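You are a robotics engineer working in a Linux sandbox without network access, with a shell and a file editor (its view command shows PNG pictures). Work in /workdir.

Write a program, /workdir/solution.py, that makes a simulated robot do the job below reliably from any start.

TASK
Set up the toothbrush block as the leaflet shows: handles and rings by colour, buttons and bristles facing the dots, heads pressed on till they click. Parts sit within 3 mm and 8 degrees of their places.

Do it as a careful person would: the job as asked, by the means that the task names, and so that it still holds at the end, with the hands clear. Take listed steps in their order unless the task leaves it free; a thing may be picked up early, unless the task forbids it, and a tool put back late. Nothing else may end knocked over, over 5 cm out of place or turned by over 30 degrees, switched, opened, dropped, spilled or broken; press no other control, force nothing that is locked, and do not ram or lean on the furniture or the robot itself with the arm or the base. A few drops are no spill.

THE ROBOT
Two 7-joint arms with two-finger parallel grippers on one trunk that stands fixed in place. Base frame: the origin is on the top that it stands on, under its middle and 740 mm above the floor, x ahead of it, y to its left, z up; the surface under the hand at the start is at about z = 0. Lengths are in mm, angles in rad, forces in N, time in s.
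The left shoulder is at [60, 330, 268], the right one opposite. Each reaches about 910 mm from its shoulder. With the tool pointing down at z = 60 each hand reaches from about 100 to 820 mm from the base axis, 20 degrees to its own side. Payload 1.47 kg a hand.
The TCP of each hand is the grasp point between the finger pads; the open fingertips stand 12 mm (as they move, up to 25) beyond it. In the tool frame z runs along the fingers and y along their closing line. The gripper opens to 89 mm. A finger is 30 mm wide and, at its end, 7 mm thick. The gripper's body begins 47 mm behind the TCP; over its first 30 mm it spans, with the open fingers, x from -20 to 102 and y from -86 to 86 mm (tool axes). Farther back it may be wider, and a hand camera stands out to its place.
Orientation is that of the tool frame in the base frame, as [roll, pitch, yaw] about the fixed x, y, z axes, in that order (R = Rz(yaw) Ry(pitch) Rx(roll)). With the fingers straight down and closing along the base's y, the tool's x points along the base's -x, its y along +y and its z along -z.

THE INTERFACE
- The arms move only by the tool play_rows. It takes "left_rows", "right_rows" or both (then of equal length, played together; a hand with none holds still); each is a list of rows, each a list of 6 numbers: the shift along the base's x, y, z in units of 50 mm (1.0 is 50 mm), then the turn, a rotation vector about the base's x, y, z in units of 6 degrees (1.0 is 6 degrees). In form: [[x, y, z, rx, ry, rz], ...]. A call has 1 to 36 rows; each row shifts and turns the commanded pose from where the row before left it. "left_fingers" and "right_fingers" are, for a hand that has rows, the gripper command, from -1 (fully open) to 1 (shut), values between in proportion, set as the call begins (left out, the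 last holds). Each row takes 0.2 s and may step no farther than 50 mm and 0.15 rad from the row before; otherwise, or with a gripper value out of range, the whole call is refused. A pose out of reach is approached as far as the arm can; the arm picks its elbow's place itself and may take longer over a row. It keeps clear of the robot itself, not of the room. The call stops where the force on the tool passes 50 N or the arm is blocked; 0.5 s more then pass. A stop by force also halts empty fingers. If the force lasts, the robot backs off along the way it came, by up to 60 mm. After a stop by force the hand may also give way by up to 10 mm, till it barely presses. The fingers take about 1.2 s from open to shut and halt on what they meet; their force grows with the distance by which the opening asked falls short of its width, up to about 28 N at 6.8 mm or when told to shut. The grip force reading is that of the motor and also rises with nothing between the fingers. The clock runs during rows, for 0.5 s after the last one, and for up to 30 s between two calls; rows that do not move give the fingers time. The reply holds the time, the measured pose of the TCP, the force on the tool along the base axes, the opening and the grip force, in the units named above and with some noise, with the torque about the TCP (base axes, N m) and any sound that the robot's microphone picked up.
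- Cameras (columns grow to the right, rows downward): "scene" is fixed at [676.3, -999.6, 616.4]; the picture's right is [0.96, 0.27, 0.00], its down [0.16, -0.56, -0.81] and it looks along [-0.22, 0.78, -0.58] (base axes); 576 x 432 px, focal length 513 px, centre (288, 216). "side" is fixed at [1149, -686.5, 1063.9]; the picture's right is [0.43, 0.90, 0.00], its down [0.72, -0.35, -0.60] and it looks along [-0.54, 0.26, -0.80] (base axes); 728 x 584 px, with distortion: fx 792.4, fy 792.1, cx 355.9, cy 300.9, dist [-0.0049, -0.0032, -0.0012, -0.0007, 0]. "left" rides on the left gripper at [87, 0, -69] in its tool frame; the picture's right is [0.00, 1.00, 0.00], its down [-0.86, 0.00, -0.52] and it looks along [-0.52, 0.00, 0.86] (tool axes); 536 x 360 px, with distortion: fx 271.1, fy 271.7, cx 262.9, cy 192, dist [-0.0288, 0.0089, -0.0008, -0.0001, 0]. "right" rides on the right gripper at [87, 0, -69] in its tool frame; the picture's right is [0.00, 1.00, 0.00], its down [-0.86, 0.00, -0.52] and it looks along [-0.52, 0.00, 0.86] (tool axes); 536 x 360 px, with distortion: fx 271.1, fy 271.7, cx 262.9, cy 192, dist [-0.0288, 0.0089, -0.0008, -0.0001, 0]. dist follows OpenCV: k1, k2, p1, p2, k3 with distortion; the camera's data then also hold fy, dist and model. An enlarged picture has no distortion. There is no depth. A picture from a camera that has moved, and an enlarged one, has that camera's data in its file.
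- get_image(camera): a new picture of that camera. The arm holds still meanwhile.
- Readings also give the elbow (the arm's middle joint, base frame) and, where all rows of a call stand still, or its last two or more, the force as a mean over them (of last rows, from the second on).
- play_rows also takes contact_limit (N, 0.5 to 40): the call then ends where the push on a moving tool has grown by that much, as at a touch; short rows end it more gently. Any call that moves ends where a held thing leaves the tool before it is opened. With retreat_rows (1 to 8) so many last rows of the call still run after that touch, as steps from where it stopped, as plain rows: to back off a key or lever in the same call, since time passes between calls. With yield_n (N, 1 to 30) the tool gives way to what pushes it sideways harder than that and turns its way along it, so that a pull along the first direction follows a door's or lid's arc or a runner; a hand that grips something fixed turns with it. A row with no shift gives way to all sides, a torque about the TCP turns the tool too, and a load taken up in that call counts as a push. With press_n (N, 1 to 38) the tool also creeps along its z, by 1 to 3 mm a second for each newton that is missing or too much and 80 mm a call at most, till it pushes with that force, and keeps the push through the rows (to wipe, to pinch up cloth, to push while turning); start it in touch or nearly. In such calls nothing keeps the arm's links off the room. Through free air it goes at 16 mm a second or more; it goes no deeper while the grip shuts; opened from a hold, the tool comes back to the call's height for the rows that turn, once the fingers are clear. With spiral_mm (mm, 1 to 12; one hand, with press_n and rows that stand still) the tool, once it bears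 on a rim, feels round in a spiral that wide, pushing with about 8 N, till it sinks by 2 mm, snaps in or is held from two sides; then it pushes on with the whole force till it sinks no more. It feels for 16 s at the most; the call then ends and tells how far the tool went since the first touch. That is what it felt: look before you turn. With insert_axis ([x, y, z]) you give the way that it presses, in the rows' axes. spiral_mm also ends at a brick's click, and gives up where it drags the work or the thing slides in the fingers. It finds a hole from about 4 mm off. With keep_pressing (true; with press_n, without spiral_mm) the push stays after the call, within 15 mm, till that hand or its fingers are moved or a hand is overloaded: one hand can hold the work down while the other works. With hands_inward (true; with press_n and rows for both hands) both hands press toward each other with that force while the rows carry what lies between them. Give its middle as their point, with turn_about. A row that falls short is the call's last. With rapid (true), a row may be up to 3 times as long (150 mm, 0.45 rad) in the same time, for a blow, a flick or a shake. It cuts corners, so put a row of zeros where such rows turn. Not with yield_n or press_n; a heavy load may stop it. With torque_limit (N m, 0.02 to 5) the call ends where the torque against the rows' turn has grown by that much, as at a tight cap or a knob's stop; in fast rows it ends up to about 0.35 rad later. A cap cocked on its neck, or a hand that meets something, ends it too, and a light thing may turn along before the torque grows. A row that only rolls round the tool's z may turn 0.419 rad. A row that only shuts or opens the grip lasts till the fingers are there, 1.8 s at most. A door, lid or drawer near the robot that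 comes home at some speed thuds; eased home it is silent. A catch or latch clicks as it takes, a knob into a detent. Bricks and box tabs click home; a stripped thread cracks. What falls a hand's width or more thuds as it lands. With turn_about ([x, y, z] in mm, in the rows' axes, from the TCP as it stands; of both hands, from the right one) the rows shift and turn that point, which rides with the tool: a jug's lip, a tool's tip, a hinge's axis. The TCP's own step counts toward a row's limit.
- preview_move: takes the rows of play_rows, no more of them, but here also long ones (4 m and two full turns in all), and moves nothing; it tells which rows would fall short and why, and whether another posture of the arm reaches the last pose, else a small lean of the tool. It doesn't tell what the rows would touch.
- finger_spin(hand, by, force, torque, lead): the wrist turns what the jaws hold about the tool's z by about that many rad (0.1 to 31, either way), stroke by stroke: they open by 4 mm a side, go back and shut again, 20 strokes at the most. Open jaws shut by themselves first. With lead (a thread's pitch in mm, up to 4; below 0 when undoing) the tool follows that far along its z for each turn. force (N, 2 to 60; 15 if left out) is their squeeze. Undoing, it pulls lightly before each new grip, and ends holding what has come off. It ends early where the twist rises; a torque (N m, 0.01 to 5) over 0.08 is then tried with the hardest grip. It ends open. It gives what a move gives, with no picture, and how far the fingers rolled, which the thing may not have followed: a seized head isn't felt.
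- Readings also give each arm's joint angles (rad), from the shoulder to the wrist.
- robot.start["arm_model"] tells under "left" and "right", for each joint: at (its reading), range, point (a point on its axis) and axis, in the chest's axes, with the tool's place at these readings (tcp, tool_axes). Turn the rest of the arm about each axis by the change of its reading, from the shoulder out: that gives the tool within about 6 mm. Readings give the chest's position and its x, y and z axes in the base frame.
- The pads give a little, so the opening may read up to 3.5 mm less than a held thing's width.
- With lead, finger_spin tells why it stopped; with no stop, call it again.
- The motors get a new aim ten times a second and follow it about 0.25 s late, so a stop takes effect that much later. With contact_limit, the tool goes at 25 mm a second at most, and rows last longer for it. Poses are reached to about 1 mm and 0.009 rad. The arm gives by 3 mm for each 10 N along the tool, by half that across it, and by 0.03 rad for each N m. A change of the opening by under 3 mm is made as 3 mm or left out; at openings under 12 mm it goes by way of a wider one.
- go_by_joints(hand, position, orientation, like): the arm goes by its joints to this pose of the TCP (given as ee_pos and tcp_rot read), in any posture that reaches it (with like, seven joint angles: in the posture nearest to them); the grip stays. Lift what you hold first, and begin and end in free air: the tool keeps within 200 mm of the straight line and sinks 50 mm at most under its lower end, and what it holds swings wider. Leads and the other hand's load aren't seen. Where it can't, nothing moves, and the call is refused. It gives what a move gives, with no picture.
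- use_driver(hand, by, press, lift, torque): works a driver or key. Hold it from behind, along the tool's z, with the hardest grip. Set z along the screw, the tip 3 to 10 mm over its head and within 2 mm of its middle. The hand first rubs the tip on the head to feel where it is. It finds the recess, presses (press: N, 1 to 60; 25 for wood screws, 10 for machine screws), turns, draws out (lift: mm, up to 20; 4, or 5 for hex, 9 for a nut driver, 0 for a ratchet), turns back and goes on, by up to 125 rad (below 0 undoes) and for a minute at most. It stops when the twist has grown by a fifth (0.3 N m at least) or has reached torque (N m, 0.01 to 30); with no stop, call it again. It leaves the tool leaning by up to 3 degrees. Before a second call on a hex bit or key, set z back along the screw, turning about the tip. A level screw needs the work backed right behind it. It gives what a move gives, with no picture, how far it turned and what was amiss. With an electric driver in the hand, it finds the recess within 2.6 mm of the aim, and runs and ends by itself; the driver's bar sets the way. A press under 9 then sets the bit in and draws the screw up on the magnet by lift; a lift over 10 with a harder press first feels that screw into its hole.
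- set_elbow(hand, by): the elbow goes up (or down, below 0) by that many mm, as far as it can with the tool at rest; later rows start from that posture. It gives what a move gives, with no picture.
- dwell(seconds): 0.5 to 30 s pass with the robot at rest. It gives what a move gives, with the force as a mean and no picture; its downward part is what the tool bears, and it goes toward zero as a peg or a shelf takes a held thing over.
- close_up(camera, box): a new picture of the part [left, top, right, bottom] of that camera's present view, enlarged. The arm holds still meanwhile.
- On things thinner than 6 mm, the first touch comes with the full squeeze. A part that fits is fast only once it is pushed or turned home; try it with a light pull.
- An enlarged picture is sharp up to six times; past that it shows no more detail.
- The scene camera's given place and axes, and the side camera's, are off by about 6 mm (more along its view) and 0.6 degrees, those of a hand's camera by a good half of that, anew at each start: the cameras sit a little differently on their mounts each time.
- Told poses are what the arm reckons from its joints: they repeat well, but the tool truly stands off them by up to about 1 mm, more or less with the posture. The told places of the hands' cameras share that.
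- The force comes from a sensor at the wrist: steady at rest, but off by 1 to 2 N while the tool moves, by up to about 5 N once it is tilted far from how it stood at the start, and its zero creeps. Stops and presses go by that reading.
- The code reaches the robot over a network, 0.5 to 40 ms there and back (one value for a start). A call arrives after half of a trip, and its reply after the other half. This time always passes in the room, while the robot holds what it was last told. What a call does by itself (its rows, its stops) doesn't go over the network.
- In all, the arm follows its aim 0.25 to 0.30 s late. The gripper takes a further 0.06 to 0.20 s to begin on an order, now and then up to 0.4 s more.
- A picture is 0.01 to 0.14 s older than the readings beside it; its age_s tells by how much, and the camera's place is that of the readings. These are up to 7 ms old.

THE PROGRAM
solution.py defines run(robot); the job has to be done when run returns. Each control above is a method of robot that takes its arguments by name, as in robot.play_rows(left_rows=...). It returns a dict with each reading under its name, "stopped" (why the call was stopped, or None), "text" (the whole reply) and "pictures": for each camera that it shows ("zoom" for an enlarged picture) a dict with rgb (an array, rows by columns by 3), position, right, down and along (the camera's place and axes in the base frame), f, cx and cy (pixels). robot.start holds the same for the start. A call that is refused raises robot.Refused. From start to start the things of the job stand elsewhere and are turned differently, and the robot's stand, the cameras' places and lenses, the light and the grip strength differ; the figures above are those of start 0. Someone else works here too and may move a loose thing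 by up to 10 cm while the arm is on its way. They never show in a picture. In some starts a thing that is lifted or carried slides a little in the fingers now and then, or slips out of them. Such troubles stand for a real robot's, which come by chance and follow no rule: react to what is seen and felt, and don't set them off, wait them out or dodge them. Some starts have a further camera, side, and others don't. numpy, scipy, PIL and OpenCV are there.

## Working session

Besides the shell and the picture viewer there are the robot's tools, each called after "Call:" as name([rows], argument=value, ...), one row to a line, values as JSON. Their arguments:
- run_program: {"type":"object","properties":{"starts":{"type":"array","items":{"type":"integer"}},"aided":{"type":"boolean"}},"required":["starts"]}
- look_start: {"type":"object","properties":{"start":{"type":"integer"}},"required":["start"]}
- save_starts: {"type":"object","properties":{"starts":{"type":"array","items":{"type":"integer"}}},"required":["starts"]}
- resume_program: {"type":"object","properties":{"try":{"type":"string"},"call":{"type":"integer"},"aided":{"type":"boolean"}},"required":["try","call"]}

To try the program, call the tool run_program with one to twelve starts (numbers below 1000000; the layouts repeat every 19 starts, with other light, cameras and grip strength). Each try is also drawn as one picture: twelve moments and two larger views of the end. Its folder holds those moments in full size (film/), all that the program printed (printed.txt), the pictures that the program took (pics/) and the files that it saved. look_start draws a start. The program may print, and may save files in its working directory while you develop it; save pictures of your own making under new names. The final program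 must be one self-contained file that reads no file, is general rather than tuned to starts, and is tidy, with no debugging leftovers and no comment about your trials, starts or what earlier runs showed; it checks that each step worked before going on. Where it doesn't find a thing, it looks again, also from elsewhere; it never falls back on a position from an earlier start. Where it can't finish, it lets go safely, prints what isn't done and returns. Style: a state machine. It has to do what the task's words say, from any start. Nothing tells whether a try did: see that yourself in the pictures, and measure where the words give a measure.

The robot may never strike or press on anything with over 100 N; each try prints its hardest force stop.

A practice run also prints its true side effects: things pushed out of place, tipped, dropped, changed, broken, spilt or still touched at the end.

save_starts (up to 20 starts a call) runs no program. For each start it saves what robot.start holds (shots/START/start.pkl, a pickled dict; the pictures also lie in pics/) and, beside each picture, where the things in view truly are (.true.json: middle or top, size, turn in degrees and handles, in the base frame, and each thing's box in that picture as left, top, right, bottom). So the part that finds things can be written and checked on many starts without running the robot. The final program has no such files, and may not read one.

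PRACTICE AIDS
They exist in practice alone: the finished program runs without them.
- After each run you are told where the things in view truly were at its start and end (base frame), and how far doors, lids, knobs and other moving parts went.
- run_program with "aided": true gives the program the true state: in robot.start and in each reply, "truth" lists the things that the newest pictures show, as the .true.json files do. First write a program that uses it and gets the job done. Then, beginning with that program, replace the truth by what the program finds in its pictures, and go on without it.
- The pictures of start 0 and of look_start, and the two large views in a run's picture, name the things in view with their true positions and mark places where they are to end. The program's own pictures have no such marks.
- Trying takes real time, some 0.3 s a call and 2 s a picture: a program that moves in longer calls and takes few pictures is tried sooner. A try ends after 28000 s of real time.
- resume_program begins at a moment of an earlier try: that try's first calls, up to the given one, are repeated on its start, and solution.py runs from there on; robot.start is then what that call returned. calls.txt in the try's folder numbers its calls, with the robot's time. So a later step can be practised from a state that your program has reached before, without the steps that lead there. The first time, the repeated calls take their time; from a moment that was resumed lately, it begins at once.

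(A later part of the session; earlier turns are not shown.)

```bash
cd /workdir && cat src/c_vision.py
```

```text
# --------------------------------------------------------------------------- pictures

PAINTS = ("teal", "pink", "green", "blue", "grey", "warm", "cool", "plain", "dark", "light", "any")


def ramp(values, none, full):
    return np.clip((values - none) / (full - none), 0, 1)


class View:
    """A picture without distortion, with its camera's pose and the solids of the hand that shows in it."""

    def __init__(self, picture, mount=np.eye(4), opening=None):
        self.rgb = np.ascontiguousarray(picture["rgb"])
        self.focus = np.array([picture["f"], picture.get("fy", picture["f"])])
        self.centre = np.array([picture["cx"], picture["cy"]]) - 0.5
        self.size = np.array(self.rgb.shape[1::-1])
        if "dist" in picture:
            matrix = np.vstack([np.column_stack([np.diag(self.focus), self.centre]), UP])
            maps = cv2.initUndistortRectifyMap(matrix, np.array(picture["dist"], float), None, matrix,
                                               self.size.tolist(), cv2.CV_32FC1)
            self.rgb = cv2.remap(self.rgb, *maps, cv2.INTER_LINEAR, borderMode=cv2.BORDER_REPLICATE)
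        axes = np.column_stack([picture[axis] for axis in ("right", "down", "along")])
        self.told = frame(picture["position"], Rotation.from_matrix(axes).as_rotvec())
        self.pose = self.told @ mount
        self.tool = self.told @ inverse(LENS)
        self.fingers = [] if opening is None else [solid.at(self.tool) for solid in finger_solids(opening)]

    @property
    def eye(self):
        return self.pose[:3, 3]

    def project(self, points):
        seen = (points - self.eye) @ self.pose[:3, :3]
        return self.centre + self.focus * seen[..., :2] / np.maximum(seen[..., 2:], 1)

    def scale(self, point):
        """Pixels a millimetre."""
        return self.focus[0] / max((point - self.eye) @ self.pose[:3, 2], 30)

    def frames(self, pixels, border=3):
        return np.all((pixels > border) & (pixels < self.size - 1 - border), axis=-1)

    def sees(self, points, blockers=()):
        seen = self.frames(self.project(points))
        for solid in [*self.fingers, *blockers]:
            seen &= ~solid.hides(self.eye, points)
        return seen

    def in_front(self, blockers, point, radius):
        """Those of the solids that stand near the sight line to a point."""
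        line = np.linspace(self.eye, point, 24)
        return [solid for solid in blockers if solid.distance(line).min() < radius + 15]

    def tones(self):
        return cv2.GaussianBlur(np.log(self.rgb.astype(np.float32) + 25), (0, 0), 0.8)

    def paints(self):
        """One map for each of PAINTS; a step of 1 is a clear one, and above 0.5 a pixel may have that paint."""
        red, green, blue = np.moveaxis(np.log(cv2.GaussianBlur(self.rgb.astype(np.float32), (0, 0), 0.7) + 8), 2, 0)
        redder, yellower, warmth, light = red - green, green - blue, red - blue, (red + green + blue) / 3
        darker = (cv2.blur(light, (91, 91)) - light) / 0.3
        grey = ramp(np.abs(warmth - 0.05), 0.4, 0.2) * ramp(np.percentile(red[::4, ::4], 75) - red, 0.1, 0.35)
        return np.dstack([
            ramp(-redder, -0.05, 0.3) * ramp(yellower + 0.5 * redder, 0.4, 0.15) * ramp(yellower, -0.1, -0.02),
            ramp(redder - yellower, 0.1, 0.3),
            ramp(-redder, 0.03, 0.2) * ramp(yellower + 0.35 * redder, -0.03, 0.06),
            ramp(-warmth, -0.14, 0.1) * ramp(redder, -0.6, -0.4),
            grey,
            1 - grey,
            (0.48 - np.clip(warmth, -0.3, 0.8)) / 0.3,
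            -np.abs(redder) / 0.3,
            0.5 + darker,
            0.5 - darker,
            light / 0.3]).astype(np.float32)

    def spots(self, pixels):
        """Rows and columns of the pixels nearest to these places."""
        places = np.clip(np.rint(pixels), 0, self.size - 1).astype(int)
        return places[..., 1], places[..., 0]


class Outline:
    """The edges of a thing that a view would show if it had a given pose."""

    def __init__(self, thing, pose, view, blockers=None, most=400):
        kind = thing.kind
        chosen, bounding = kind.showing(apply(inverse(pose), view.eye))
        points = apply(pose, kind.edges[chosen, 0])
        kept = np.arange(len(chosen)) if blockers is None else np.flatnonzero(view.sees(points, blockers))
        self.share = len(kept) / max(len(chosen), 1)
        kept = kept[np.linspace(0, len(kept) - 1, min(most, len(kept))).astype(int)]
        edges = kind.edges[chosen[kept]] @ pose[:3, :3].T
        self.view, self.points, self.bounding = view, points[kept], bounding[kept]
        self.owners = kind.owners[chosen[kept]]
        self.paints = np.array([thing.paint(piece.paint) for piece in kind.pieces])[self.owners]
        middle = apply(pose, UP * kind.height / 2)
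        if abs(pose[2, 2]) < 0.3 and middle[2] > BLOCK_TOP:     # the block under it is as cool as a white part
            self.paints[self.paints == PAINTS.index("cool")] = PAINTS.index("light")
        self.scale = view.scale(middle)
        self.pixels = view.project(self.points)
        across = unit(view.project(self.points + 0.1 * edges[:, 1]) - self.pixels)[:, ::-1] * (1, -1)
        outward = view.project(self.points + 0.1 * (edges[:, 2] + edges[:, 3])) - self.pixels
        self.normals = across * np.where(np.sum(across * outward, 1) < 0, -1, 1)[:, None]

    def slopes(self, ways, pivot):
        """Pixels that each edge moves along its normal when the thing moves in each of the ways."""
        moves = ways[:, None, :3] + np.cross(ways[:, None, 3:], self.points - pivot)
        return 100 * np.sum((self.view.project(self.points + 0.01 * moves) - self.pixels) * self.normals, 2).T

    def support(self, slack, shifts=np.zeros((1, 3))):
        """How well the picture bears out each edge (-1 to 1) within a slack in mm, for each shift of the thing."""
        view, reach = self.view, self.normals * max(1.6, slack * self.scale)
        pixels = view.project(self.points + shifts[:, None])
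        inside, outside = view.spots(pixels - reach), view.spots(pixels + reach)
        painted = np.clip(view.paints[(*inside, self.paints)] - view.paints[(*outside, self.paints)], -1, 1)
        painted = np.where(self.paints == PAINTS.index("any"), np.abs(painted), painted)
        contrast = np.minimum(np.abs(view.tones[inside] - view.tones[outside]).sum(-1) / 0.4, 1)
        return np.where(self.bounding, 0.75 * painted + 0.25 * contrast, 0.4 * contrast) * view.frames(pixels)

    def offsets(self, slack):
        """Pixels along each edge's normal to the nearest clear step in the picture, and how clear that is."""
        if not len(self.points):
            return np.zeros((2, 0))
        reach = max(2.0, slack * self.scale)
        steps = np.arange(-np.ceil(reach) - 2, np.ceil(reach) + 2.1, 0.5)
        places = (self.pixels[:, None] + steps[:, None] * self.normals[:, None]).astype(np.float32)
        along = (self.normals[:, None, ::-1] * (1.5, -1.5)).astype(np.float32)
        tones = sum(cv2.remap(self.view.tones, places + side * along, None, cv2.INTER_LINEAR,
                              borderMode=cv2.BORDER_REPLICATE) for side in (-1, 0, 1)) / 3
        slope = length(tones[:, 4:] - tones[:, :-4]) / 2
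        before, here, after, steps = slope[:, :-2], slope[:, 1:-1], slope[:, 2:], steps[3:-3]
        paint = self.view.paints[(*self.view.spots(places), self.paints[:, None])]
        fitting = 1 + 2 * self.bounding[:, None] * np.clip(paint[:, :-6] - paint[:, 6:], 0, 1)
        worth = ((here >= before) & (here > after)) * fitting * np.sqrt(here) * np.exp(-0.7 * (steps / reach) ** 2)
        best = np.arange(len(worth)), worth.argmax(1)
        fine = 0.25 * (after[best] - before[best]) / np.maximum(2 * here[best] - before[best] - after[best], 1e-6)
        return steps[best[1]] + np.clip(fine, -0.5, 0.5), ramp(here[best], 0.012, 0.05) * (worth[best] > 0)

    def hits(self):
        """How well each edge lies on one of the picture (0 to 1)."""
        offsets, clear = self.offsets(0.6)
        return clear * (np.abs(offsets) < max(1.0, 0.35 * self.scale))


# --------------------------------------------------------------------------- fitting shapes to pictures

@dataclass
class Fit:
    pose: np.ndarray
    sharp: float    # the share of the outline that lies on edges of the picture
    painted: float  # how well the colours agree
    share: float    # the share of the outline that is in sight
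    evidence: float  # the count of edges that speak for the pose, less those against it
    weakest: float  # the least sharpness in any one view

    @property
    def worth(self):
        return self.sharp + self.painted

    @property
    def empty(self):
        """Whether neither edges nor colours show the thing there."""
        return self.worth < 0.8 and self.sharp < 0.35


def best_founded(fits):
    return max(fits, key=lambda seen: seen.evidence, default=None)


def freedom(shifts, turns=()):
    """Ways in which a pose may be off, as rows of shift and turn, each as long as that error is likely to be."""
    return np.array([(*shift, 0, 0, 0) for shift in shifts] + [(0, 0, 0, *turn) for turn in turns], float)


ON_TABLE = freedom([(10, 0, 0), (0, 10, 0), (0, 0, 0.3)], [(0, 0, 0.1)])
TIPPING = freedom([(10, 0, 0), (0, 10, 0), (0, 0, 0.3)], 0.1 * np.eye(3))
ANY_WAY = freedom(10 * np.eye(3), 0.15 * np.eye(3))
WOBBLE = (1, 1, 4)      # by how much one view may disagree with the others, along its camera's axes


def nudged(pose, change, pivot):
    return frame(pivot + change[:3], change[3:]) @ frame(-pivot) @ pose


def grid(reach, step):
    """Level shifts that fill a square."""
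    counts = np.arange(-round(reach / step), round(reach / step) + 1) * step
    return np.array([(x, y, 0.0) for x in counts for y in counts])


def outlines(thing, pose, views, blockers, most=400, biases=None):
    """A thing's outline in each view.  A bias is the shift by which one view disagrees with the others."""
    middle, radius = apply(pose, UP * thing.kind.height / 2), np.hypot(thing.kind.height / 2, thing.kind.radius)
    return [Outline(thing, shifted(pose, bias), view, view.in_front(blockers, middle, radius), most)
            for view, bias in zip(views, np.zeros((len(views), 3)) if biases is None else biases)]


def slide(thing, pose, views, blockers, reach):
    """The best pose among level shifts, from coarse to fine."""
    while reach > 1.2:
        step = max(reach / 7, 0.5)
        shifts = grid(reach, step)
        support = np.hstack([line.support(step, shifts) for line in outlines(thing, pose, views, blockers, 150)])
        worth = support.sum(1) / max(support.shape[1], 1) - 0.02 * length(shifts) / reach
        pose, reach = shifted(pose, shifts[worth.argmax()]), 1.5 * step
    return pose


def fit(thing, pose, views, blockers=(), ways=ON_TABLE, reach=8.0, slacks=(2, 1.4, 1, 0.7, 0.45, 0.3)):
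    """The better of the fits from the pose that is expected and from the likeliest one within reach."""
    likeliest = slide(thing, pose, views, blockers, reach)
    starts = [likeliest] + [pose] * bool(length((likeliest - pose)[:3, 3]) > 1)
    return best_founded(refine(thing, start, views, blockers, ways, slacks) for start in starts)


def refine(thing, pose, views, blockers, ways, slacks):
    """Draws a thing's outline onto the edges in the views.  Of several views, each may be a little off."""
    wobbles = np.array([(view.pose[:3, :3] * WOBBLE).T for view in views]) * (len(views) > 1)
    used = np.zeros(len(ways) + 3 * len(views))

    def drawn():
        return outlines(thing, pose, views, blockers, biases=(used[len(ways):].reshape(-1, 1, 3) @ wobbles)[:, 0])

    for slack in slacks:
        lines, pivot = drawn(), apply(pose, UP * thing.kind.height / 2)
        slopes = np.hstack([np.vstack([line.slopes(ways, pivot) for line in lines]),
                            block_diag(*(line.slopes(freedom(wobble), pivot) for line, wobble in zip(lines, wobbles)))])
        offsets, clear = np.hstack([line.offsets(slack) for line in lines])
        spread = np.hstack([np.full(len(line.points), max(0.6, 0.3 * slack * line.scale)) for line in lines])
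        change = np.zeros(len(used))
        for widen in (3, 2, 1, 1):
            weighted = slopes.T * 0.15 * clear / (1 + ((offsets - slopes @ change) / (widen * spread)) ** 2) ** 2
            change = np.linalg.solve(weighted @ slopes + np.eye(len(used)), weighted @ offsets - used)
        used += change
        pose = nudged(pose, change[:len(ways)] @ ways, pivot)
    return judge(pose, drawn())


def judge(pose, lines):
    sharp = np.array([line.hits() @ line.bounding for line in lines])
    counts = np.array([line.bounding.sum() for line in lines])
    painted = sum(np.maximum(line.support(1.0), line.support(2.6))[0] @ line.bounding for line in lines)
    count = max(counts.sum(), 12)
    return Fit(pose, sharp.sum() / count, painted / count, max(line.share for line in lines),
               1.4 * sharp.sum() + 0.6 * painted - 0.9 * counts.sum(), ((sharp + 3) / (counts + 3)).min())


def fit_held(part, views, blockers, felt):
    """Fits a part between the pads.  It may have slid along its axis, unless its height has just been felt."""
    (ahead, across, _), axis = views[0].tool[:3, :3].T, part.pose[:3, 2]
    sliding = unit(np.cross(across, axis)) if felt else 3 * axis
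    ways = freedom([sliding, across], [0.01 * across, 0.003 * ahead, 0.004 * axis])

    def agreement(seen):
        lines = outlines(part, seen.pose, views, blockers)
        telling = np.hstack([np.abs(line.slopes(ways[:1], 0)[:, 0]) / line.scale for line in lines])
        return (np.hstack([line.hits() for line in lines]) @ telling / max(telling.sum(), 1)
                + 0.5 * seen.worth - 0.015 * min(length((seen.pose - part.pose)[:3, 3]), 12))

    pinched = np.append(across, 0) @ part.pose * (1, 1, 1, 0)
    squeeze = np.eye(4) - part.kind.give * np.outer(pinched, pinched)
    slips = [slip for slip in range(-30, 7, 2) if abs(slip) <= (0 if felt else part.kind.height / 3 - 1)]
    fits = [fit(part, shifted(part.pose, slip * axis) @ squeeze, views, blockers, ways, 0) for slip in slips]
    best = max(fits, key=agreement)
    return replace(best, pose=best.pose @ inverse(squeeze))


def attitudes(kind, pose, leaning):
    """Poses of a part that a coarse look cannot tell from this one."""
    middle = apply(pose, UP * kind.height / 2)
    if kind is RING:
        tilts = range(18, 91, 18) if middle[2] < 2 * BLOCK_TOP else ()
        tips = [np.zeros(3)] + [tip for tilt in tilts for tip in circle(tilt * DEG, 0, 6 + tilt // 6)]
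        return [frame(middle, tip) @ frame(-UP * kind.height / 2) for tip in tips]
    spins = [spun(pose, turn) for turn in np.arange(0, kind.period or DEG, 9 * DEG)]
    tips = circle(9 * DEG, 0, 8) @ pose[:3, :3].T if leaning else ()
    righted = [frame(middle - UP * kind.height / 2)] * (kind is COVER)
    return spins + righted + [nudged(pose, np.hstack([np.zeros(3), tip]), middle) for tip in tips]


def likely_attitudes(thing, pose, views, blockers, shifts, slack):
    """The first attitude and up to three unlike ones that the pictures bear out best, each with its best shift."""
    poses = np.array(attitudes(thing.kind, pose, leaning=len(views) > 1))
    counts = np.zeros((len(poses), len(shifts)))
    for row, turned in zip(counts, poses):
        for line in outlines(thing, turned, views, blockers):
            row += (line.support(slack, shifts) - 0.3) @ line.bounding
    chosen = []
    for index in np.argsort(-counts.max(1)):
        if all(length(turn_between(poses[other], poses[index])) > 25 * DEG for other in chosen):
            chosen.append(index)
    return [shifted(poses[index], shifts[counts[index].argmax()]) for index in {0, *chosen[:3]}]


def recognise(thing, pose, views, blockers=(), ways=ON_TABLE, reach=10.0, expected=()):
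    """Fits a part whose attitude is not yet known.  With several views, it may lie anywhere along the first one."""
    middle = apply(pose, UP * thing.kind.height / 2)
    blockers = [solid for solid in blockers if solid.distance(middle) > 0]
    wide = grid(reach, 2)
    if len(views) > 1:
        wide = np.vstack([grid(2, 2) + way * unit(middle - views[0].eye) for way in np.arange(-reach, reach + 1, 2)])
    fits = [fit(thing, start, views, blockers, ways, 4) for start in (pose, *expected)]
    for shifts, slack in ((wide, 2.0), (grid(1, 1), 1.0)):
        starts = likely_attitudes(thing, pose, views, blockers, shifts, slack)
        fits += [fit(thing, start, views, blockers, ways, 0) for start in starts]
        pose = best_founded(fits).pose
    if thing.kind in (COVER, BEAKER) and pose[2, 3] < SHOULDER:
        reverse = fit(thing, end_for_end(thing.kind, pose), views, blockers, ways, 0)
        if thing.kind is BEAKER or abs(pose[2, 2]) < 0.7:
            fits.append(reverse)
        elif top_coolness(pose, views) < -0.1:
            return reverse
    return best_founded(fits)


def end_for_end(kind, pose):
    return pose @ frame(UP * kind.height, (np.pi, 0, 0))


def top_coolness(pose, views):
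    """How much cooler a cover's top looks than its foot.  Less of the table shows through its closed end."""
    ends = apply(pose, [circle(6, z, 16) for z in (0, COVER.height)])
    return np.diff([np.median(view.paints[(*view.spots(view.project(ends)), PAINTS.index("cool"))], axis=1)
                    for view in views]).mean()


def find_button(handle, view, blockers):
    """How clearly and squarely one view shows a handle's button (up to 1), and the handle's pose turned to match."""
    ways = freedom(5 * view.pose[:3, :2].T, [*(0.02 * np.eye(3)), 0.1 * handle.pose[:3, 2]])
    pose = fit(handle, handle.pose, [view], blockers, ways[:-1], 0).pose
    square = spun(pose, azimuth_of(apply(inverse(pose), view.eye)) + np.pi / 2)

    def clearness(askew):
        line, = outlines(handle, spun(square, askew), [view], blockers, 2000)
        rim = line.bounding & (line.owners == HANDLE.pieces.index(BUTTON))
        return line.support(1.2)[0] @ rim / max(rim.sum(), 16)

    askew = max(np.arange(-72, 73, 6) * DEG, key=clearness)
    pose = fit(handle, spun(square, askew), [view], blockers, ways, 0).pose
    return clearness(askew) * np.cos(askew), spun(handle.pose, yaw_of(inverse(handle.pose) @ pose))


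def search(thing, view, stances, blockers=(), most=3):
    """The likeliest poses of a thing in a whole picture.  A stance is a pose at the origin that it may have.

    An outline counts for more the better it is borne out on all of its sides, and for less
    where a thing behind it may be what the picture shows.
    """
    kind, tile = thing.kind, 100.0
    cells = grid(tile / 2, kind.grain)
    tiles = grid(9 * tile, tile)
    tiles = tiles[(tiles[:, 0] >= -tile) & view.frames(view.project(tiles + UP * kind.height / 2), -60)]
    marked = view.paints[..., thing.paint(kind.mark[0])] > 0.5
    found = []
    for middle in tiles:
        spots, backed = {}, {}
        for stance in stances:
            mark = apply(stance, kind.mark[1])
            if (height := round(mark[2])) not in spots:
                pixels = view.project(middle + cells + UP * height)
                spots[height] = shifts = cells[marked[view.spots(pixels)] & view.frames(pixels)]
                if len(shifts):
                    rays = middle + shifts + UP * height - view.eye
                    seen, free = view.sees(view.eye + [rays, rays * view.eye[2] / (view.eye[2] - height)], blockers)
                    spots[height], backed[height] = shifts[seen], ~free[seen]
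            if len(shifts := spots[height]):
                pose = shifted(stance, middle - mark * (1, 1, 0))
                line = Outline(thing, pose, view, most=70)
                sides = np.maximum(line.normals @ circle(1, 0, 8)[:, :2].T, 0) ** 2 * line.bounding[:, None]
                support = line.support(0.8 * kind.grain, shifts) @ sides / np.maximum(sides.sum(0), 2)
                support = (support.mean(1) + support.min(1)) / 2 - 0.15 * backed[height]
                found.append((support.max(), shifted(pose, shifts[support.argmax()])))
    best, ends = [], [kind.mark[1], (0, 0, 0)]
    for support, pose in sorted(found, key=lambda entry: -entry[0]):
        if support > 0.22 and all(length(apply(pose - other, ends)).max() > 20 for _, other in best):
            best.append((support, pose))
            if len(best) == most:
                break
    return best


def triangulate(part, near, views, blockers):
    """Fits a long part with the same paint at both ends, however it leans, near a place on the table; or gives None."""
    kind, found = part.kind, []
    bare = [(view.paints[..., part.paint(kind.mark[0])] < 0.5).astype(np.uint8) for view in views]
    maps = [cv2.distanceTransform(mask, cv2.DIST_L2, 3) / view.scale(near) for view, mask in zip(views, bare)]

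    def painted(points, within):
        return np.array([off[view.spots(view.project(points))] <= within for view, off in zip(views, maps)])

    spots = (near + grid(220, 4) + np.arange(2, 200, 4)[:, None, None] * UP).reshape(-1, 3)
    spots = spots[painted(spots, 2 * (kind is TUBE)).sum(0) > 1]
    votes = np.where(painted(spots, 2 * (kind is TUBE)), 1, -9) * [view.sees(spots, blockers) for view in views]
    spots = spots[votes.sum(0) > 1]
    for tilt in np.arange(0, 180, 6) * DEG:
        for tip in circle(tilt, 0, 1 + int(60 * np.sin(tilt))):
            stance = frame(turn=tip) @ frame(np.negative(kind.mark[1]))
            feet = spots + apply(stance, 15 * UP)
            marks = spots[(painted(feet, 10).sum(0) > 1) & (feet[:, 2] > 5)]
            for spin in np.arange(0, np.pi, np.pi / (6 if kind is TUBE else 1)) if len(marks) else ():
                pose, shifts = shifted(spun(stance, spin), marks.mean(0)), marks - marks.mean(0)
                counts = sum((line.support(4, shifts) - 0.22) @ line.bounding * line.share
                             for line in outlines(part, pose, views, blockers, 80))
                found.append((counts.max(), shifted(pose, shifts[counts.argmax()])))
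    return best_founded(fit(part, pose, views, blockers, ANY_WAY, 0, (9, 7, 5, 4, 3, 2, 1.4, 1))
                        for _, pose in sorted(found, key=lambda entry: -entry[0])[:24])


def standing(kind):
    step = min(2.2 * kind.grain / kind.radius, np.pi / 4) if kind.radius > 20 else FULL_TURN
    return [upright(0, 0, 0, yaw) for yaw in np.arange(0, kind.period or 1e-3, step)]


def fallen(kind):
    """The stances of a part that lies on its side or has landed on its top."""
    centred, resting = frame(-UP * kind.height / 2), kind.solids[0].half[0]
    ways = circle(np.pi / 2, 0, 8 + int(1.6 * kind.height / kind.grain))
    upended = [end_for_end(kind, np.eye(4))] * (kind in (COVER, BEAKER))
    return [spun(frame(UP * resting, way) @ centred, azimuth_of(way)) for way in ways] + upended


def settled(part, pose):
    """A measured pose without the slight tilt and height that are only noise."""
    if tilt_of(pose) > (9 if part.kind is RING else 4) * DEG:
        return pose
    foot, goal = apply(pose, UP * part.kind.height / 2) - UP * part.kind.height / 2, part.goal()[:3, 3]
    levels = [goal[2]] if length(foot - goal) < 5 else [0, RACK_TOP, BLOCK_TOP]
    return upright(*foot[:2], next((z for z in levels if abs(foot[2] - z) < 2.5), foot[2]), yaw_of(pose))
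```

```bash
cd /workdir && head -5 runs/046_start153/calls.txt | cut -c1-200; grep -n "press_n" runs/046_start153/calls.txt | cut -c1-100; sed -n 355,420p runs/046_start153/calls.txt | cut -c1-110; ls -l --time-style=full-iso -d runs/046_* | awk '{print $7,$9}'; cat mont.py
```

```text
1 0.8 s play_rows
2 2.1 s play_rows
3 2.2 s get_image
4 2.2 s get_image
5 2.6 s get_image
355 1267.7 s play_rows
356 1268.0 s close_up
357 1275.3 s play_rows
358 1275.6 s close_up
359 1276.4 s play_rows
360 1277.8 s play_rows
361 1278.5 s play_rows
362 1279.3 s play_rows
363 1280.0 s play_rows
364 1282.0 s play_rows
365 1283.1 s play_rows
366 1284.9 s play_rows
367 1287.0 s play_rows
368 1289.0 s go_by_joints
369 1291.1 s go_by_joints
370 1291.8 s play_rows
371 1292.2 s close_up
372 1293.9 s play_rows
373 1294.2 s close_up
374 1295.0 s play_rows
375 1295.8 s play_rows
376 1302.3 s play_rows
377 1303.2 s play_rows
378 1305.2 s play_rows
379 1306.1 s play_rows
380 1307.9 s play_rows
381 1309.3 s go_by_joints
382 1309.7 s close_up
383 1314.2 s go_by_joints
384 1314.5 s close_up
385 1317.5 s go_by_joints
386 1319.1 s go_by_joints
387 1321.0 s go_by_joints
388 1322.6 s go_by_joints
389 1324.8 s go_by_joints
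390 1326.5 s go_by_joints
391 1328.0 s go_by_joints
392 1328.3 s close_up
393 1331.8 s go_by_joints
394 1332.1 s close_up
395 1337.2 s go_by_joints
396 1339.0 s play_rows
397 1339.3 s close_up
398 1347.3 s play_rows
399 1347.6 s close_up
400 1348.4 s play_rows
401 1349.8 s play_rows
402 1350.5 s play_rows
403 1352.6 s play_rows
404 1353.8 s play_rows
405 1355.7 s play_rows
406 1357.9 s play_rows
407 1359.4 s go_by_joints
408 1361.7 s go_by_joints
409 1362.5 s play_rows
410 1362.8 s close_up
411 1364.5 s play_rows
412 1364.8 s close_up
413 1365.6 s play_rows
414 1366.4 s play_rows
415 1367.3 s play_rows
416 1368.0 s play_rows
417 1368.8 s play_rows
418 1375.4 s play_rows
419 1376.4 s play_rows
420 1378.5 s play_rows
07:49:24.512428439 runs/046_start142
07:49:42.465761602 runs/046_start143
07:50:17.108430657 runs/046_start144
07:54:23.152441035 runs/046_start145
07:49:19.476428227 runs/046_start146
07:52:05.000435208 runs/046_start147
07:54:52.284442264 runs/046_start148
07:48:35.924426390 runs/046_start149
07:50:58.244432392 runs/046_start150
07:48:20.976425759 runs/046_start151
07:48:06.552425151 runs/046_start152
10:08:22.176780108 runs/046_start153
import sys
from PIL import Image, ImageDraw
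def mont(fs,out,cols=3,w=None):
    ims=[Image.open(f).convert('RGB') for f in fs]
    if w: ims=[i.resize((w,int(i.height*w/i.width)),Image.LANCZOS) for i in ims]
    W=max(i.width for i in ims);H=max(i.height for i in ims)
    M=Image.new('RGB',(W*cols,H*((len(ims)+cols-1)//cols)))
    for k,i in enumerate(ims):
        ImageDraw.Draw(i).text((3,3),'/'.join(fs[k].split('/')[-3::2])[-30:],fill=(255,0,0))
        M.paste(i,(k%cols*W,k//cols*H))
    M.save(out)
if __name__=='__main__':
    mont(sys.argv[4:],sys.argv[1],int(sys.argv[2]),int(sys.argv[3]) or None)
```

```bash
cd /workdir && ls runs/046_start153/pics/*.png | sed 's/.*\///' | awk -F_ '$1>=405 && $1<=475' | tr '\n' ' '; sed -n 420,470p runs/046_start153/calls.txt | tr '\n' ';'; python3 mont.py pics/m.png 4 400 $(ls runs/046_start153/pics/*.png | awk -F'[/_]' '$5>=410 && $5<=460' | head -16)
```

```text
409_zoom.png 411_zoom.png 421_zoom.png 423_zoom.png 431_zoom.png 433_zoom.png 436_zoom.png 438_zoom.png 449_zoom.png 451_zoom.png 470_zoom.png 472_zoom.png 474_zoom.png 420 1378.5 s play_rows;421 1380.2 s play_rows;422 1381.9 s play_rows;423 1383.8 s go_by_joints;424 1385.5 s go_by_joints;425 1387.2 s go_by_joints;426 1389.0 s go_by_joints;427 1391.5 s go_by_joints;428 1393.4 s go_by_joints;429 1395.8 s go_by_joints;430 1396.2 s close_up;431 1399.2 s go_by_joints;432 1399.5 s close_up;433 1404.3 s go_by_joints;434 1404.7 s close_up;435 1411.4 s go_by_joints;436 1411.8 s close_up;437 1420.3 s go_by_joints;438 1421.9 s play_rows;439 1422.2 s close_up;440 1427.0 s play_rows;441 1427.4 s close_up;442 1428.2 s play_rows;443 1433.0 s play_rows;444 1433.7 s play_rows;445 1435.9 s play_rows;446 1437.5 s play_rows;447 1439.2 s play_rows;448 1441.5 s play_rows;449 1444.3 s go_by_joints;450 1445.1 s play_rows;451 1445.4 s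 close_up;452 1445.8 s close_up;453 1448.6 s play_rows;454 1449.0 s close_up;455 1449.3 s close_up;456 1451.2 s play_rows;457 1452.0 s play_rows;458 1455.2 s play_rows;459 1457.5 s play_rows;460 1459.1 s play_rows;461 1461.1 s play_rows;462 1462.2 s play_rows;463 1463.8 s play_rows;464 1465.1 s go_by_joints;465 1465.5 s close_up;466 1469.9 s go_by_joints;467 1470.2 s close_up;468 1474.6 s go_by_joints;469 1476.2 s play_rows;470 1476.5 s close_up;
```

View /workdir/pics/m.png

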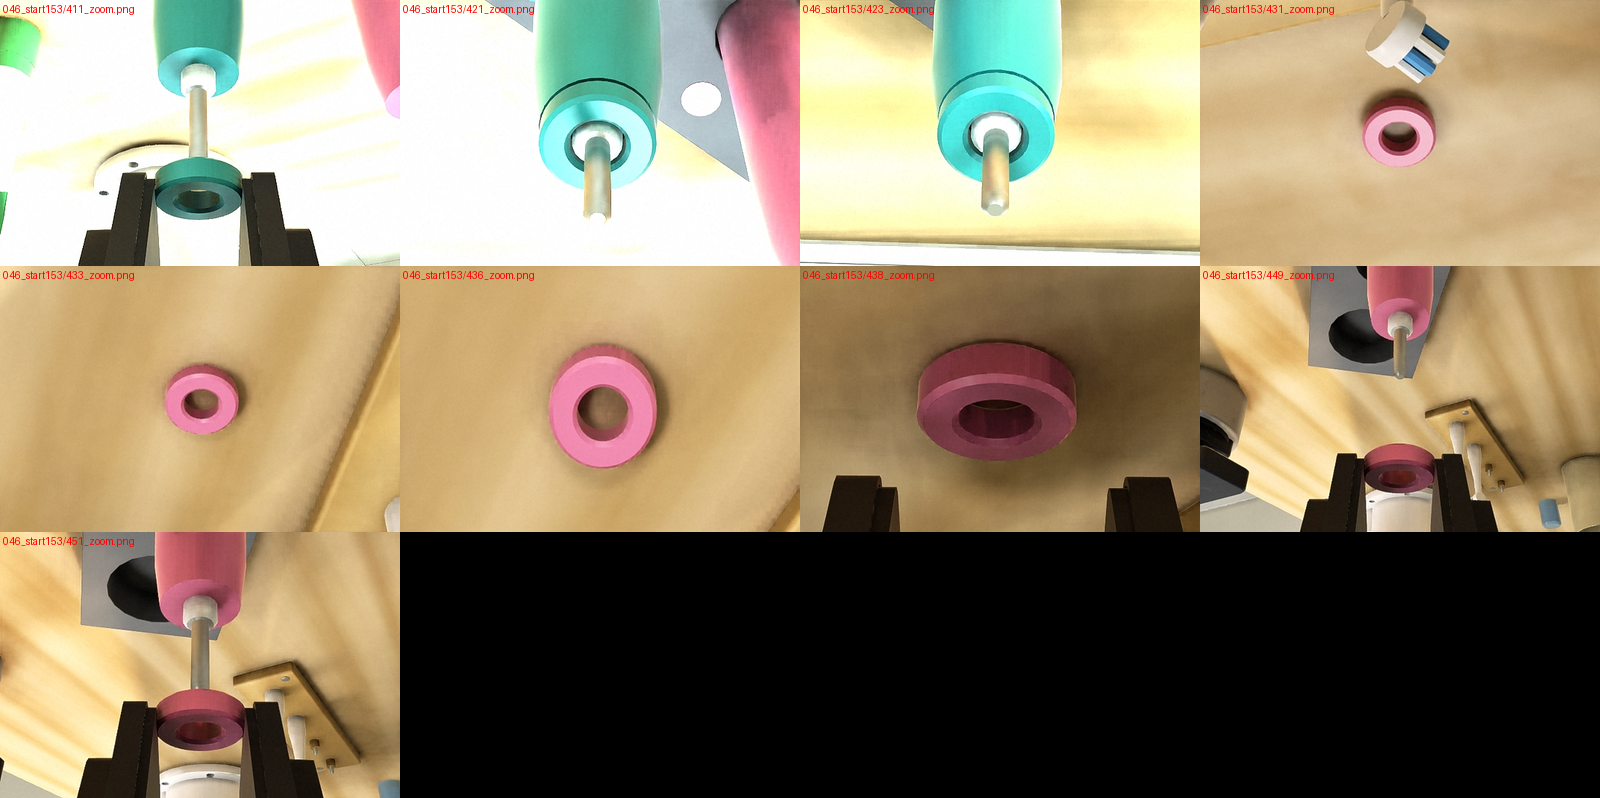

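```bash
cd /workdir && ls runs/046_start153/pics/*.png | sed 's/.*\///' | sort -n | awk -F_ '$1>=475 && $1<=720' | sed 's/_zoom.png//' | tr '\n' ' '; python3 mont.py pics/m.png 6 300 $(ls runs/046_start153/pics/*.png | awk -F'[/_]' '$5>=612 && $5<=720' | head -36)
```

```text
476 479 481 491 492 495 496 506 508 511 541 543 547 549 557 559 562 564 575 576 578 579 599 602 605 627 630 633 635 645 647 650 652 661 662 664 665 679 684 691 698 700 706 712 714 717 720 
```

View /workdir/pics/m.png

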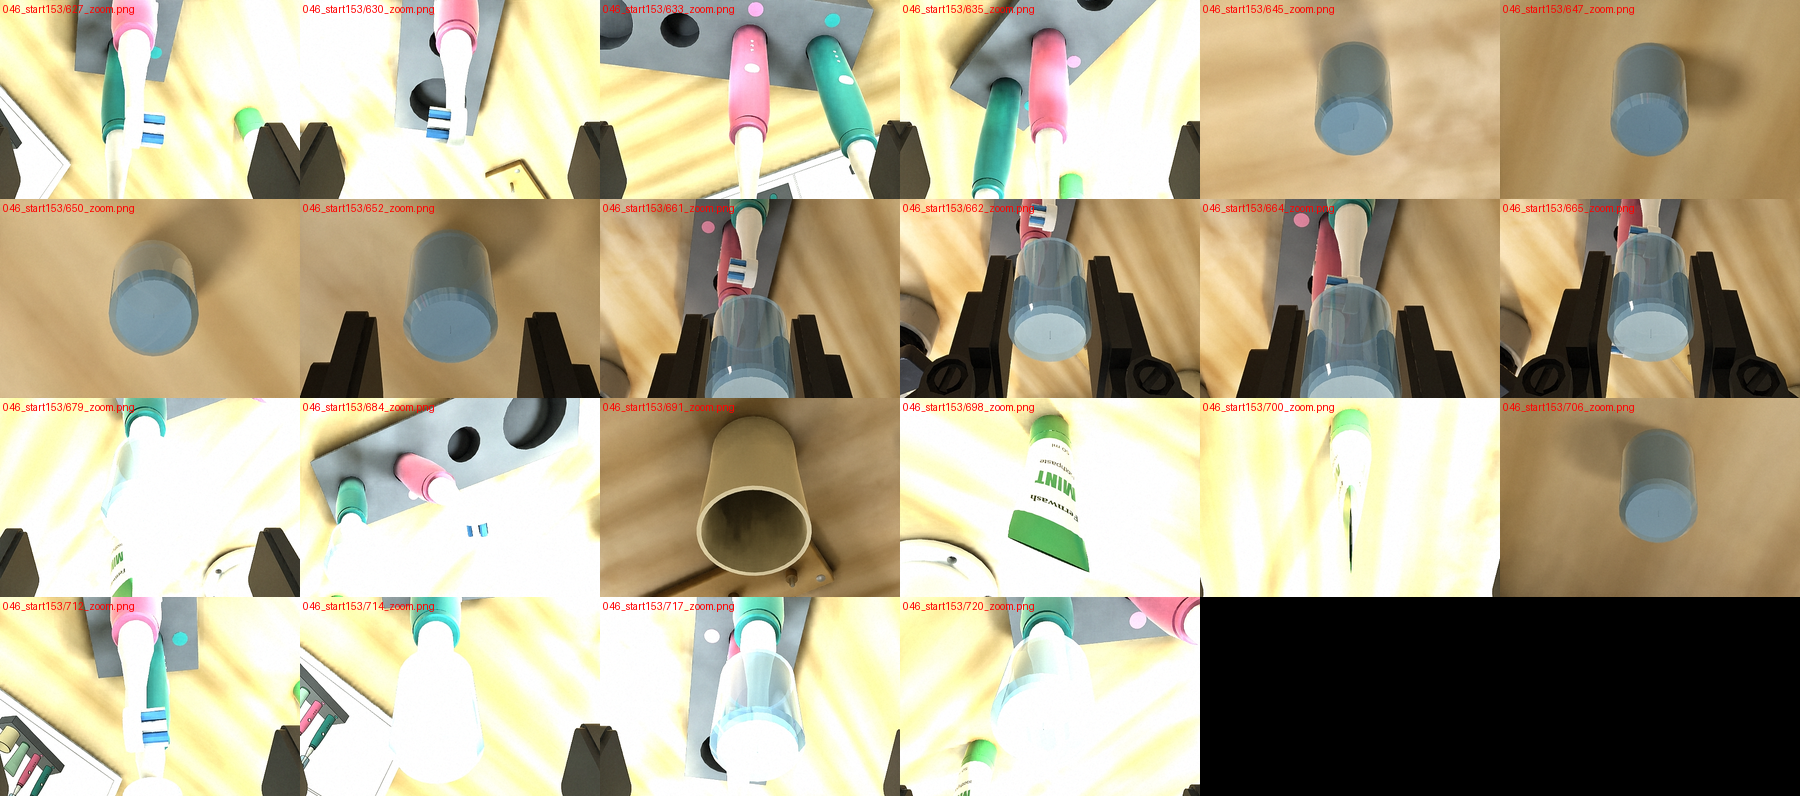

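```bash
cd /workdir && cat > t70.py <<'E'
import glob,json,sys,os,numpy as np,cv2
for d in sorted(glob.glob('runs/04[3-9]_*'))+sorted(glob.glob('runs/0[0-3]*'))[::1]:
    fs=sorted(glob.glob(d+'/pics/*.png'),key=lambda f:int(os.path.basename(f).split('_')[0]))
    if len(fs)<10: continue
    out=[]
    for cam in('left','right'):
        w=[f for f in fs if f.endswith(cam+'.png')][:4]
        out.append(cam+' '+' '.join('%d/%.2f'%(np.median(i),(i.min(2)>245).mean()) for i in map(cv2.imread,w)))
    print(d[5:],*out,sep=' | ')
E
python3 t70.py | head -70; cat runs/046_start153/pics/679_zoom.json; python3 mont.py pics/m.png 4 400 runs/046_start153/pics/000_*.png $(ls runs/046_start153/pics/0*_left.png | sed -n 2,5p)
```

```text
043_start130 | left 145/0.00 143/0.00 | right 138/0.00 146/0.00 153/0.00 134/0.00
043_start131 | left 136/0.00 128/0.00 | right 144/0.00 137/0.00 182/0.01 180/0.00
043_start132 | left 157/0.00 145/0.00 | right 156/0.00 151/0.00 165/0.00 154/0.00
043_start133 | left 129/0.00 121/0.00 | right 141/0.00 132/0.00 156/0.02 142/0.00
043_start134 | left 157/0.00 144/0.00 156/0.00 157/0.00 | right 144/0.00 137/0.00 131/0.00 140/0.00
043_start135 | left 148/0.00 142/0.00 | right 167/0.00 171/0.00 174/0.00 159/0.00
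043_start136 | left 163/0.00 146/0.00 158/0.00 177/0.00 | right 158/0.00 166/0.00 166/0.00
043_start137 | left 126/0.00 138/0.00 134/0.00 120/0.00 | right 132/0.00 121/0.00
043_start138 | left 132/0.00 143/0.00 | right 169/0.00 154/0.00 154/0.00 154/0.00
043_start139 | left 122/0.00 122/0.00 | right 139/0.00 131/0.00 131/0.00 162/0.00
043_start140 | left 173/0.00 156/0.00 175/0.02 171/0.00 | right 152/0.00 162/0.00
043_start141 | left 147/0.00 135/0.00 | right 166/0.00 168/0.00 179/0.00 166/0.00
044_start0 | left 158/0.00 146/0.00 | right 167/0.00 171/0.00 168/0.00 156/0.00
045_start54 | left 139/0.00 161/0.00 | right 155/0.00 143/0.00 161/0.00 149/0.00
045_start55 | left 134/0.00 134/0.00 119/0.00 122/0.00 | right 153/0.00 151/0.00 169/0.00 159/0.00
045_start56 | left 167/0.00 153/0.00 145/0.00 | right 156/0.00 177/0.00 168/0.00 178/0.00
045_start60 | left 153/0.00 154/0.00 158/0.00 163/0.00 | right 123/0.00 132/0.00 160/0.00 165/0.00
045_start61 | left 161/0.01 171/0.01 134/0.00 153/0.00 | right 142/0.00 142/0.00 114/0.00 123/0.00
045_start63 | left 144/0.00 135/0.00 | right 158/0.00 151/0.00 124/0.00 161/0.01
046_start142 | left 151/0.00 154/0.00 129/0.00 147/0.00 | right 125/0.00 140/0.00
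046_start143 | left 141/0.00 152/0.00 | right 134/0.00 142/0.00 144/0.00 157/0.00
046_start144 | left 143/0.00 140/0.00 | right 137/0.00 144/0.00 146/0.00 150/0.00
046_start145 | left 143/0.00 142/0.00 | right 137/0.00 145/0.00 139/0.00 158/0.01
046_start146 | left 158/0.00 152/0.00 | right 161/0.00 156/0.00 145/0.00 165/0.00
046_start147 | left 154/0.00 146/0.00 | right 165/0.00 154/0.00 165/0.01 173/0.02
046_start148 | left 146/0.00 162/0.00 163/0.00 152/0.00 | right 145/0.00 147/0.00
046_start149 | left 144/0.00 157/0.00 | right 143/0.00 131/0.00 154/0.00 133/0.00
046_start150 | left 161/0.00 158/0.00 | right 158/0.00 160/0.00 166/0.00 168/0.00
046_start151 | left 143/0.00 140/0.00 | right 157/0.00 152/0.00 160/0.00 153/0.00
046_start152 | left 115/0.00 110/0.00 | right 140/0.00 160/0.00 159/0.00 160/0.00
046_start153 | left 253/0.30 253/0.30 253/0.41 254/0.41 | right 139/0.00 148/0.00 130/0.00 143/0.00
031_start47 | left 131/0.00 140/0.00 147/0.00 147/0.00 | right 
032_start50 | left 149/0.00 154/0.00 | right 159/0.00 165/0.00 157/0.00 147/0.00
033_start51 | left 190/0.02 171/0.00 170/0.00 164/0.00 | right 165/0.00 179/0.00 156/0.00 169/0.00
033_start52 | left 132/0.00 121/0.00 165/0.00 145/0.00 | right 142/0.00 146/0.00 139/0.00 145/0.00
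034_start100 | left 148/0.00 153/0.00 | right 152/0.00 158/0.00 145/0.00 171/0.00
034_start101 | left 133/0.00 122/0.00 | right 122/0.00 126/0.00 144/0.00 120/0.00
034_start102 | left 138/0.00 147/0.00 124/0.00 151/0.00 | right 114/0.00 125/0.00
034_start103 | left 169/0.00 169/0.00 | right 166/0.00 170/0.00 167/0.00 160/0.00
034_start104 | left 156/0.01 162/0.01 150/0.00 149/0.00 | right 177/0.00 163/0.00 137/0.00
034_start105 | left 141/0.00 134/0.00 | right 132/0.00 148/0.00 150/0.00 150/0.00
035_start106 | left 182/0.02 166/0.00 | right 155/0.00 163/0.00 164/0.00 145/0.00
035_start107 | left 134/0.00 135/0.00 | right 143/0.00 139/0.00 133/0.00 162/0.00
035_start108 | left 183/0.00 182/0.00 176/0.00 | right 141/0.00 157/0.00 155/0.00 172/0.00
035_start109 | left 162/0.00 172/0.00 158/0.00 | right 175/0.00 179/0.00 167/0.00 187/0.00
035_start110 | left 159/0.00 156/0.00 148/0.00 151/0.00 | right 171/0.00 167/0.00
035_start111 | left 119/0.00 135/0.00 | right 155/0.00 149/0.00 165/0.02 149/0.00
035_start112 | left 153/0.00 149/0.00 129/0.00 | right 124/0.00 134/0.00 143/0.00 140/0.00
035_start113 | left 158/0.00 141/0.00 | right 158/0.00 159/0.00 160/0.00 141/0.00
035_start114 | left 129/0.00 141/0.00 | right 176/0.00 173/0.00 175/0.00 172/0.00
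035_start115 | left 160/0.00 168/0.00 155/0.00 161/0.00 | right 130/0.00 140/0.00 138/0.00 124/0.00
035_start116 | left 141/0.00 151/0.00 | right 157/0.00 156/0.00 167/0.01 175/0.00
035_start117 | left 149/0.00 149/0.00 150/0.00 164/0.00 | right 154/0.00 169/0.00 159/0.00
036_start112 | left 153/0.00 149/0.00 129/0.00 133/0.00 | right 124/0.00 134/0.00 143/0.00 144/0.00
036_start115 | left 160/0.00 168/0.00 155/0.00 176/0.00 | right 130/0.00 139/0.00 144/0.00 158/0.00
036_start118 | left 179/0.01 156/0.00 154/0.00 154/0.00 | right 158/0.01 143/0.00 142/0.00 145/0.00
037_start119 | left 167/0.00 151/0.00 137/0.00 145/0.00 | right 168/0.00 160/0.00 161/0.00 162/0.00
037_start120 | left 156/0.00 147/0.00 | right 155/0.00 148/0.00 149/0.00 158/0.00
037_start121 | left 149/0.00 172/0.00 178/0.00 170/0.00 | right 141/0.00 143/0.00
037_start122 | left 153/0.00 178/0.00 | right 165/0.00 177/0.00 177/0.00 175/0.00
039_start123 | left 161/0.00 159/0.00 147/0.00 153/0.00 | right 130/0.00 146/0.00
039_start124 | left 153/0.00 148/0.00 | right 180/0.01 185/0.02 190/0.00 189/0.01
039_start125 | left 155/0.00 142/0.00 | right 148/0.00 142/0.00 152/0.01 163/0.01
{"position": [350.5, 112.4, 278.4], "right": [-0.8669, -0.4984, -0.0005], "down": [-0.4262, 0.7408, 0.5192], "along": [-0.2585, 0.4503, -0.8547], "f": 539.8, "cx": 256.4, "cy": 143.6, "age_s": 0.041}
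```

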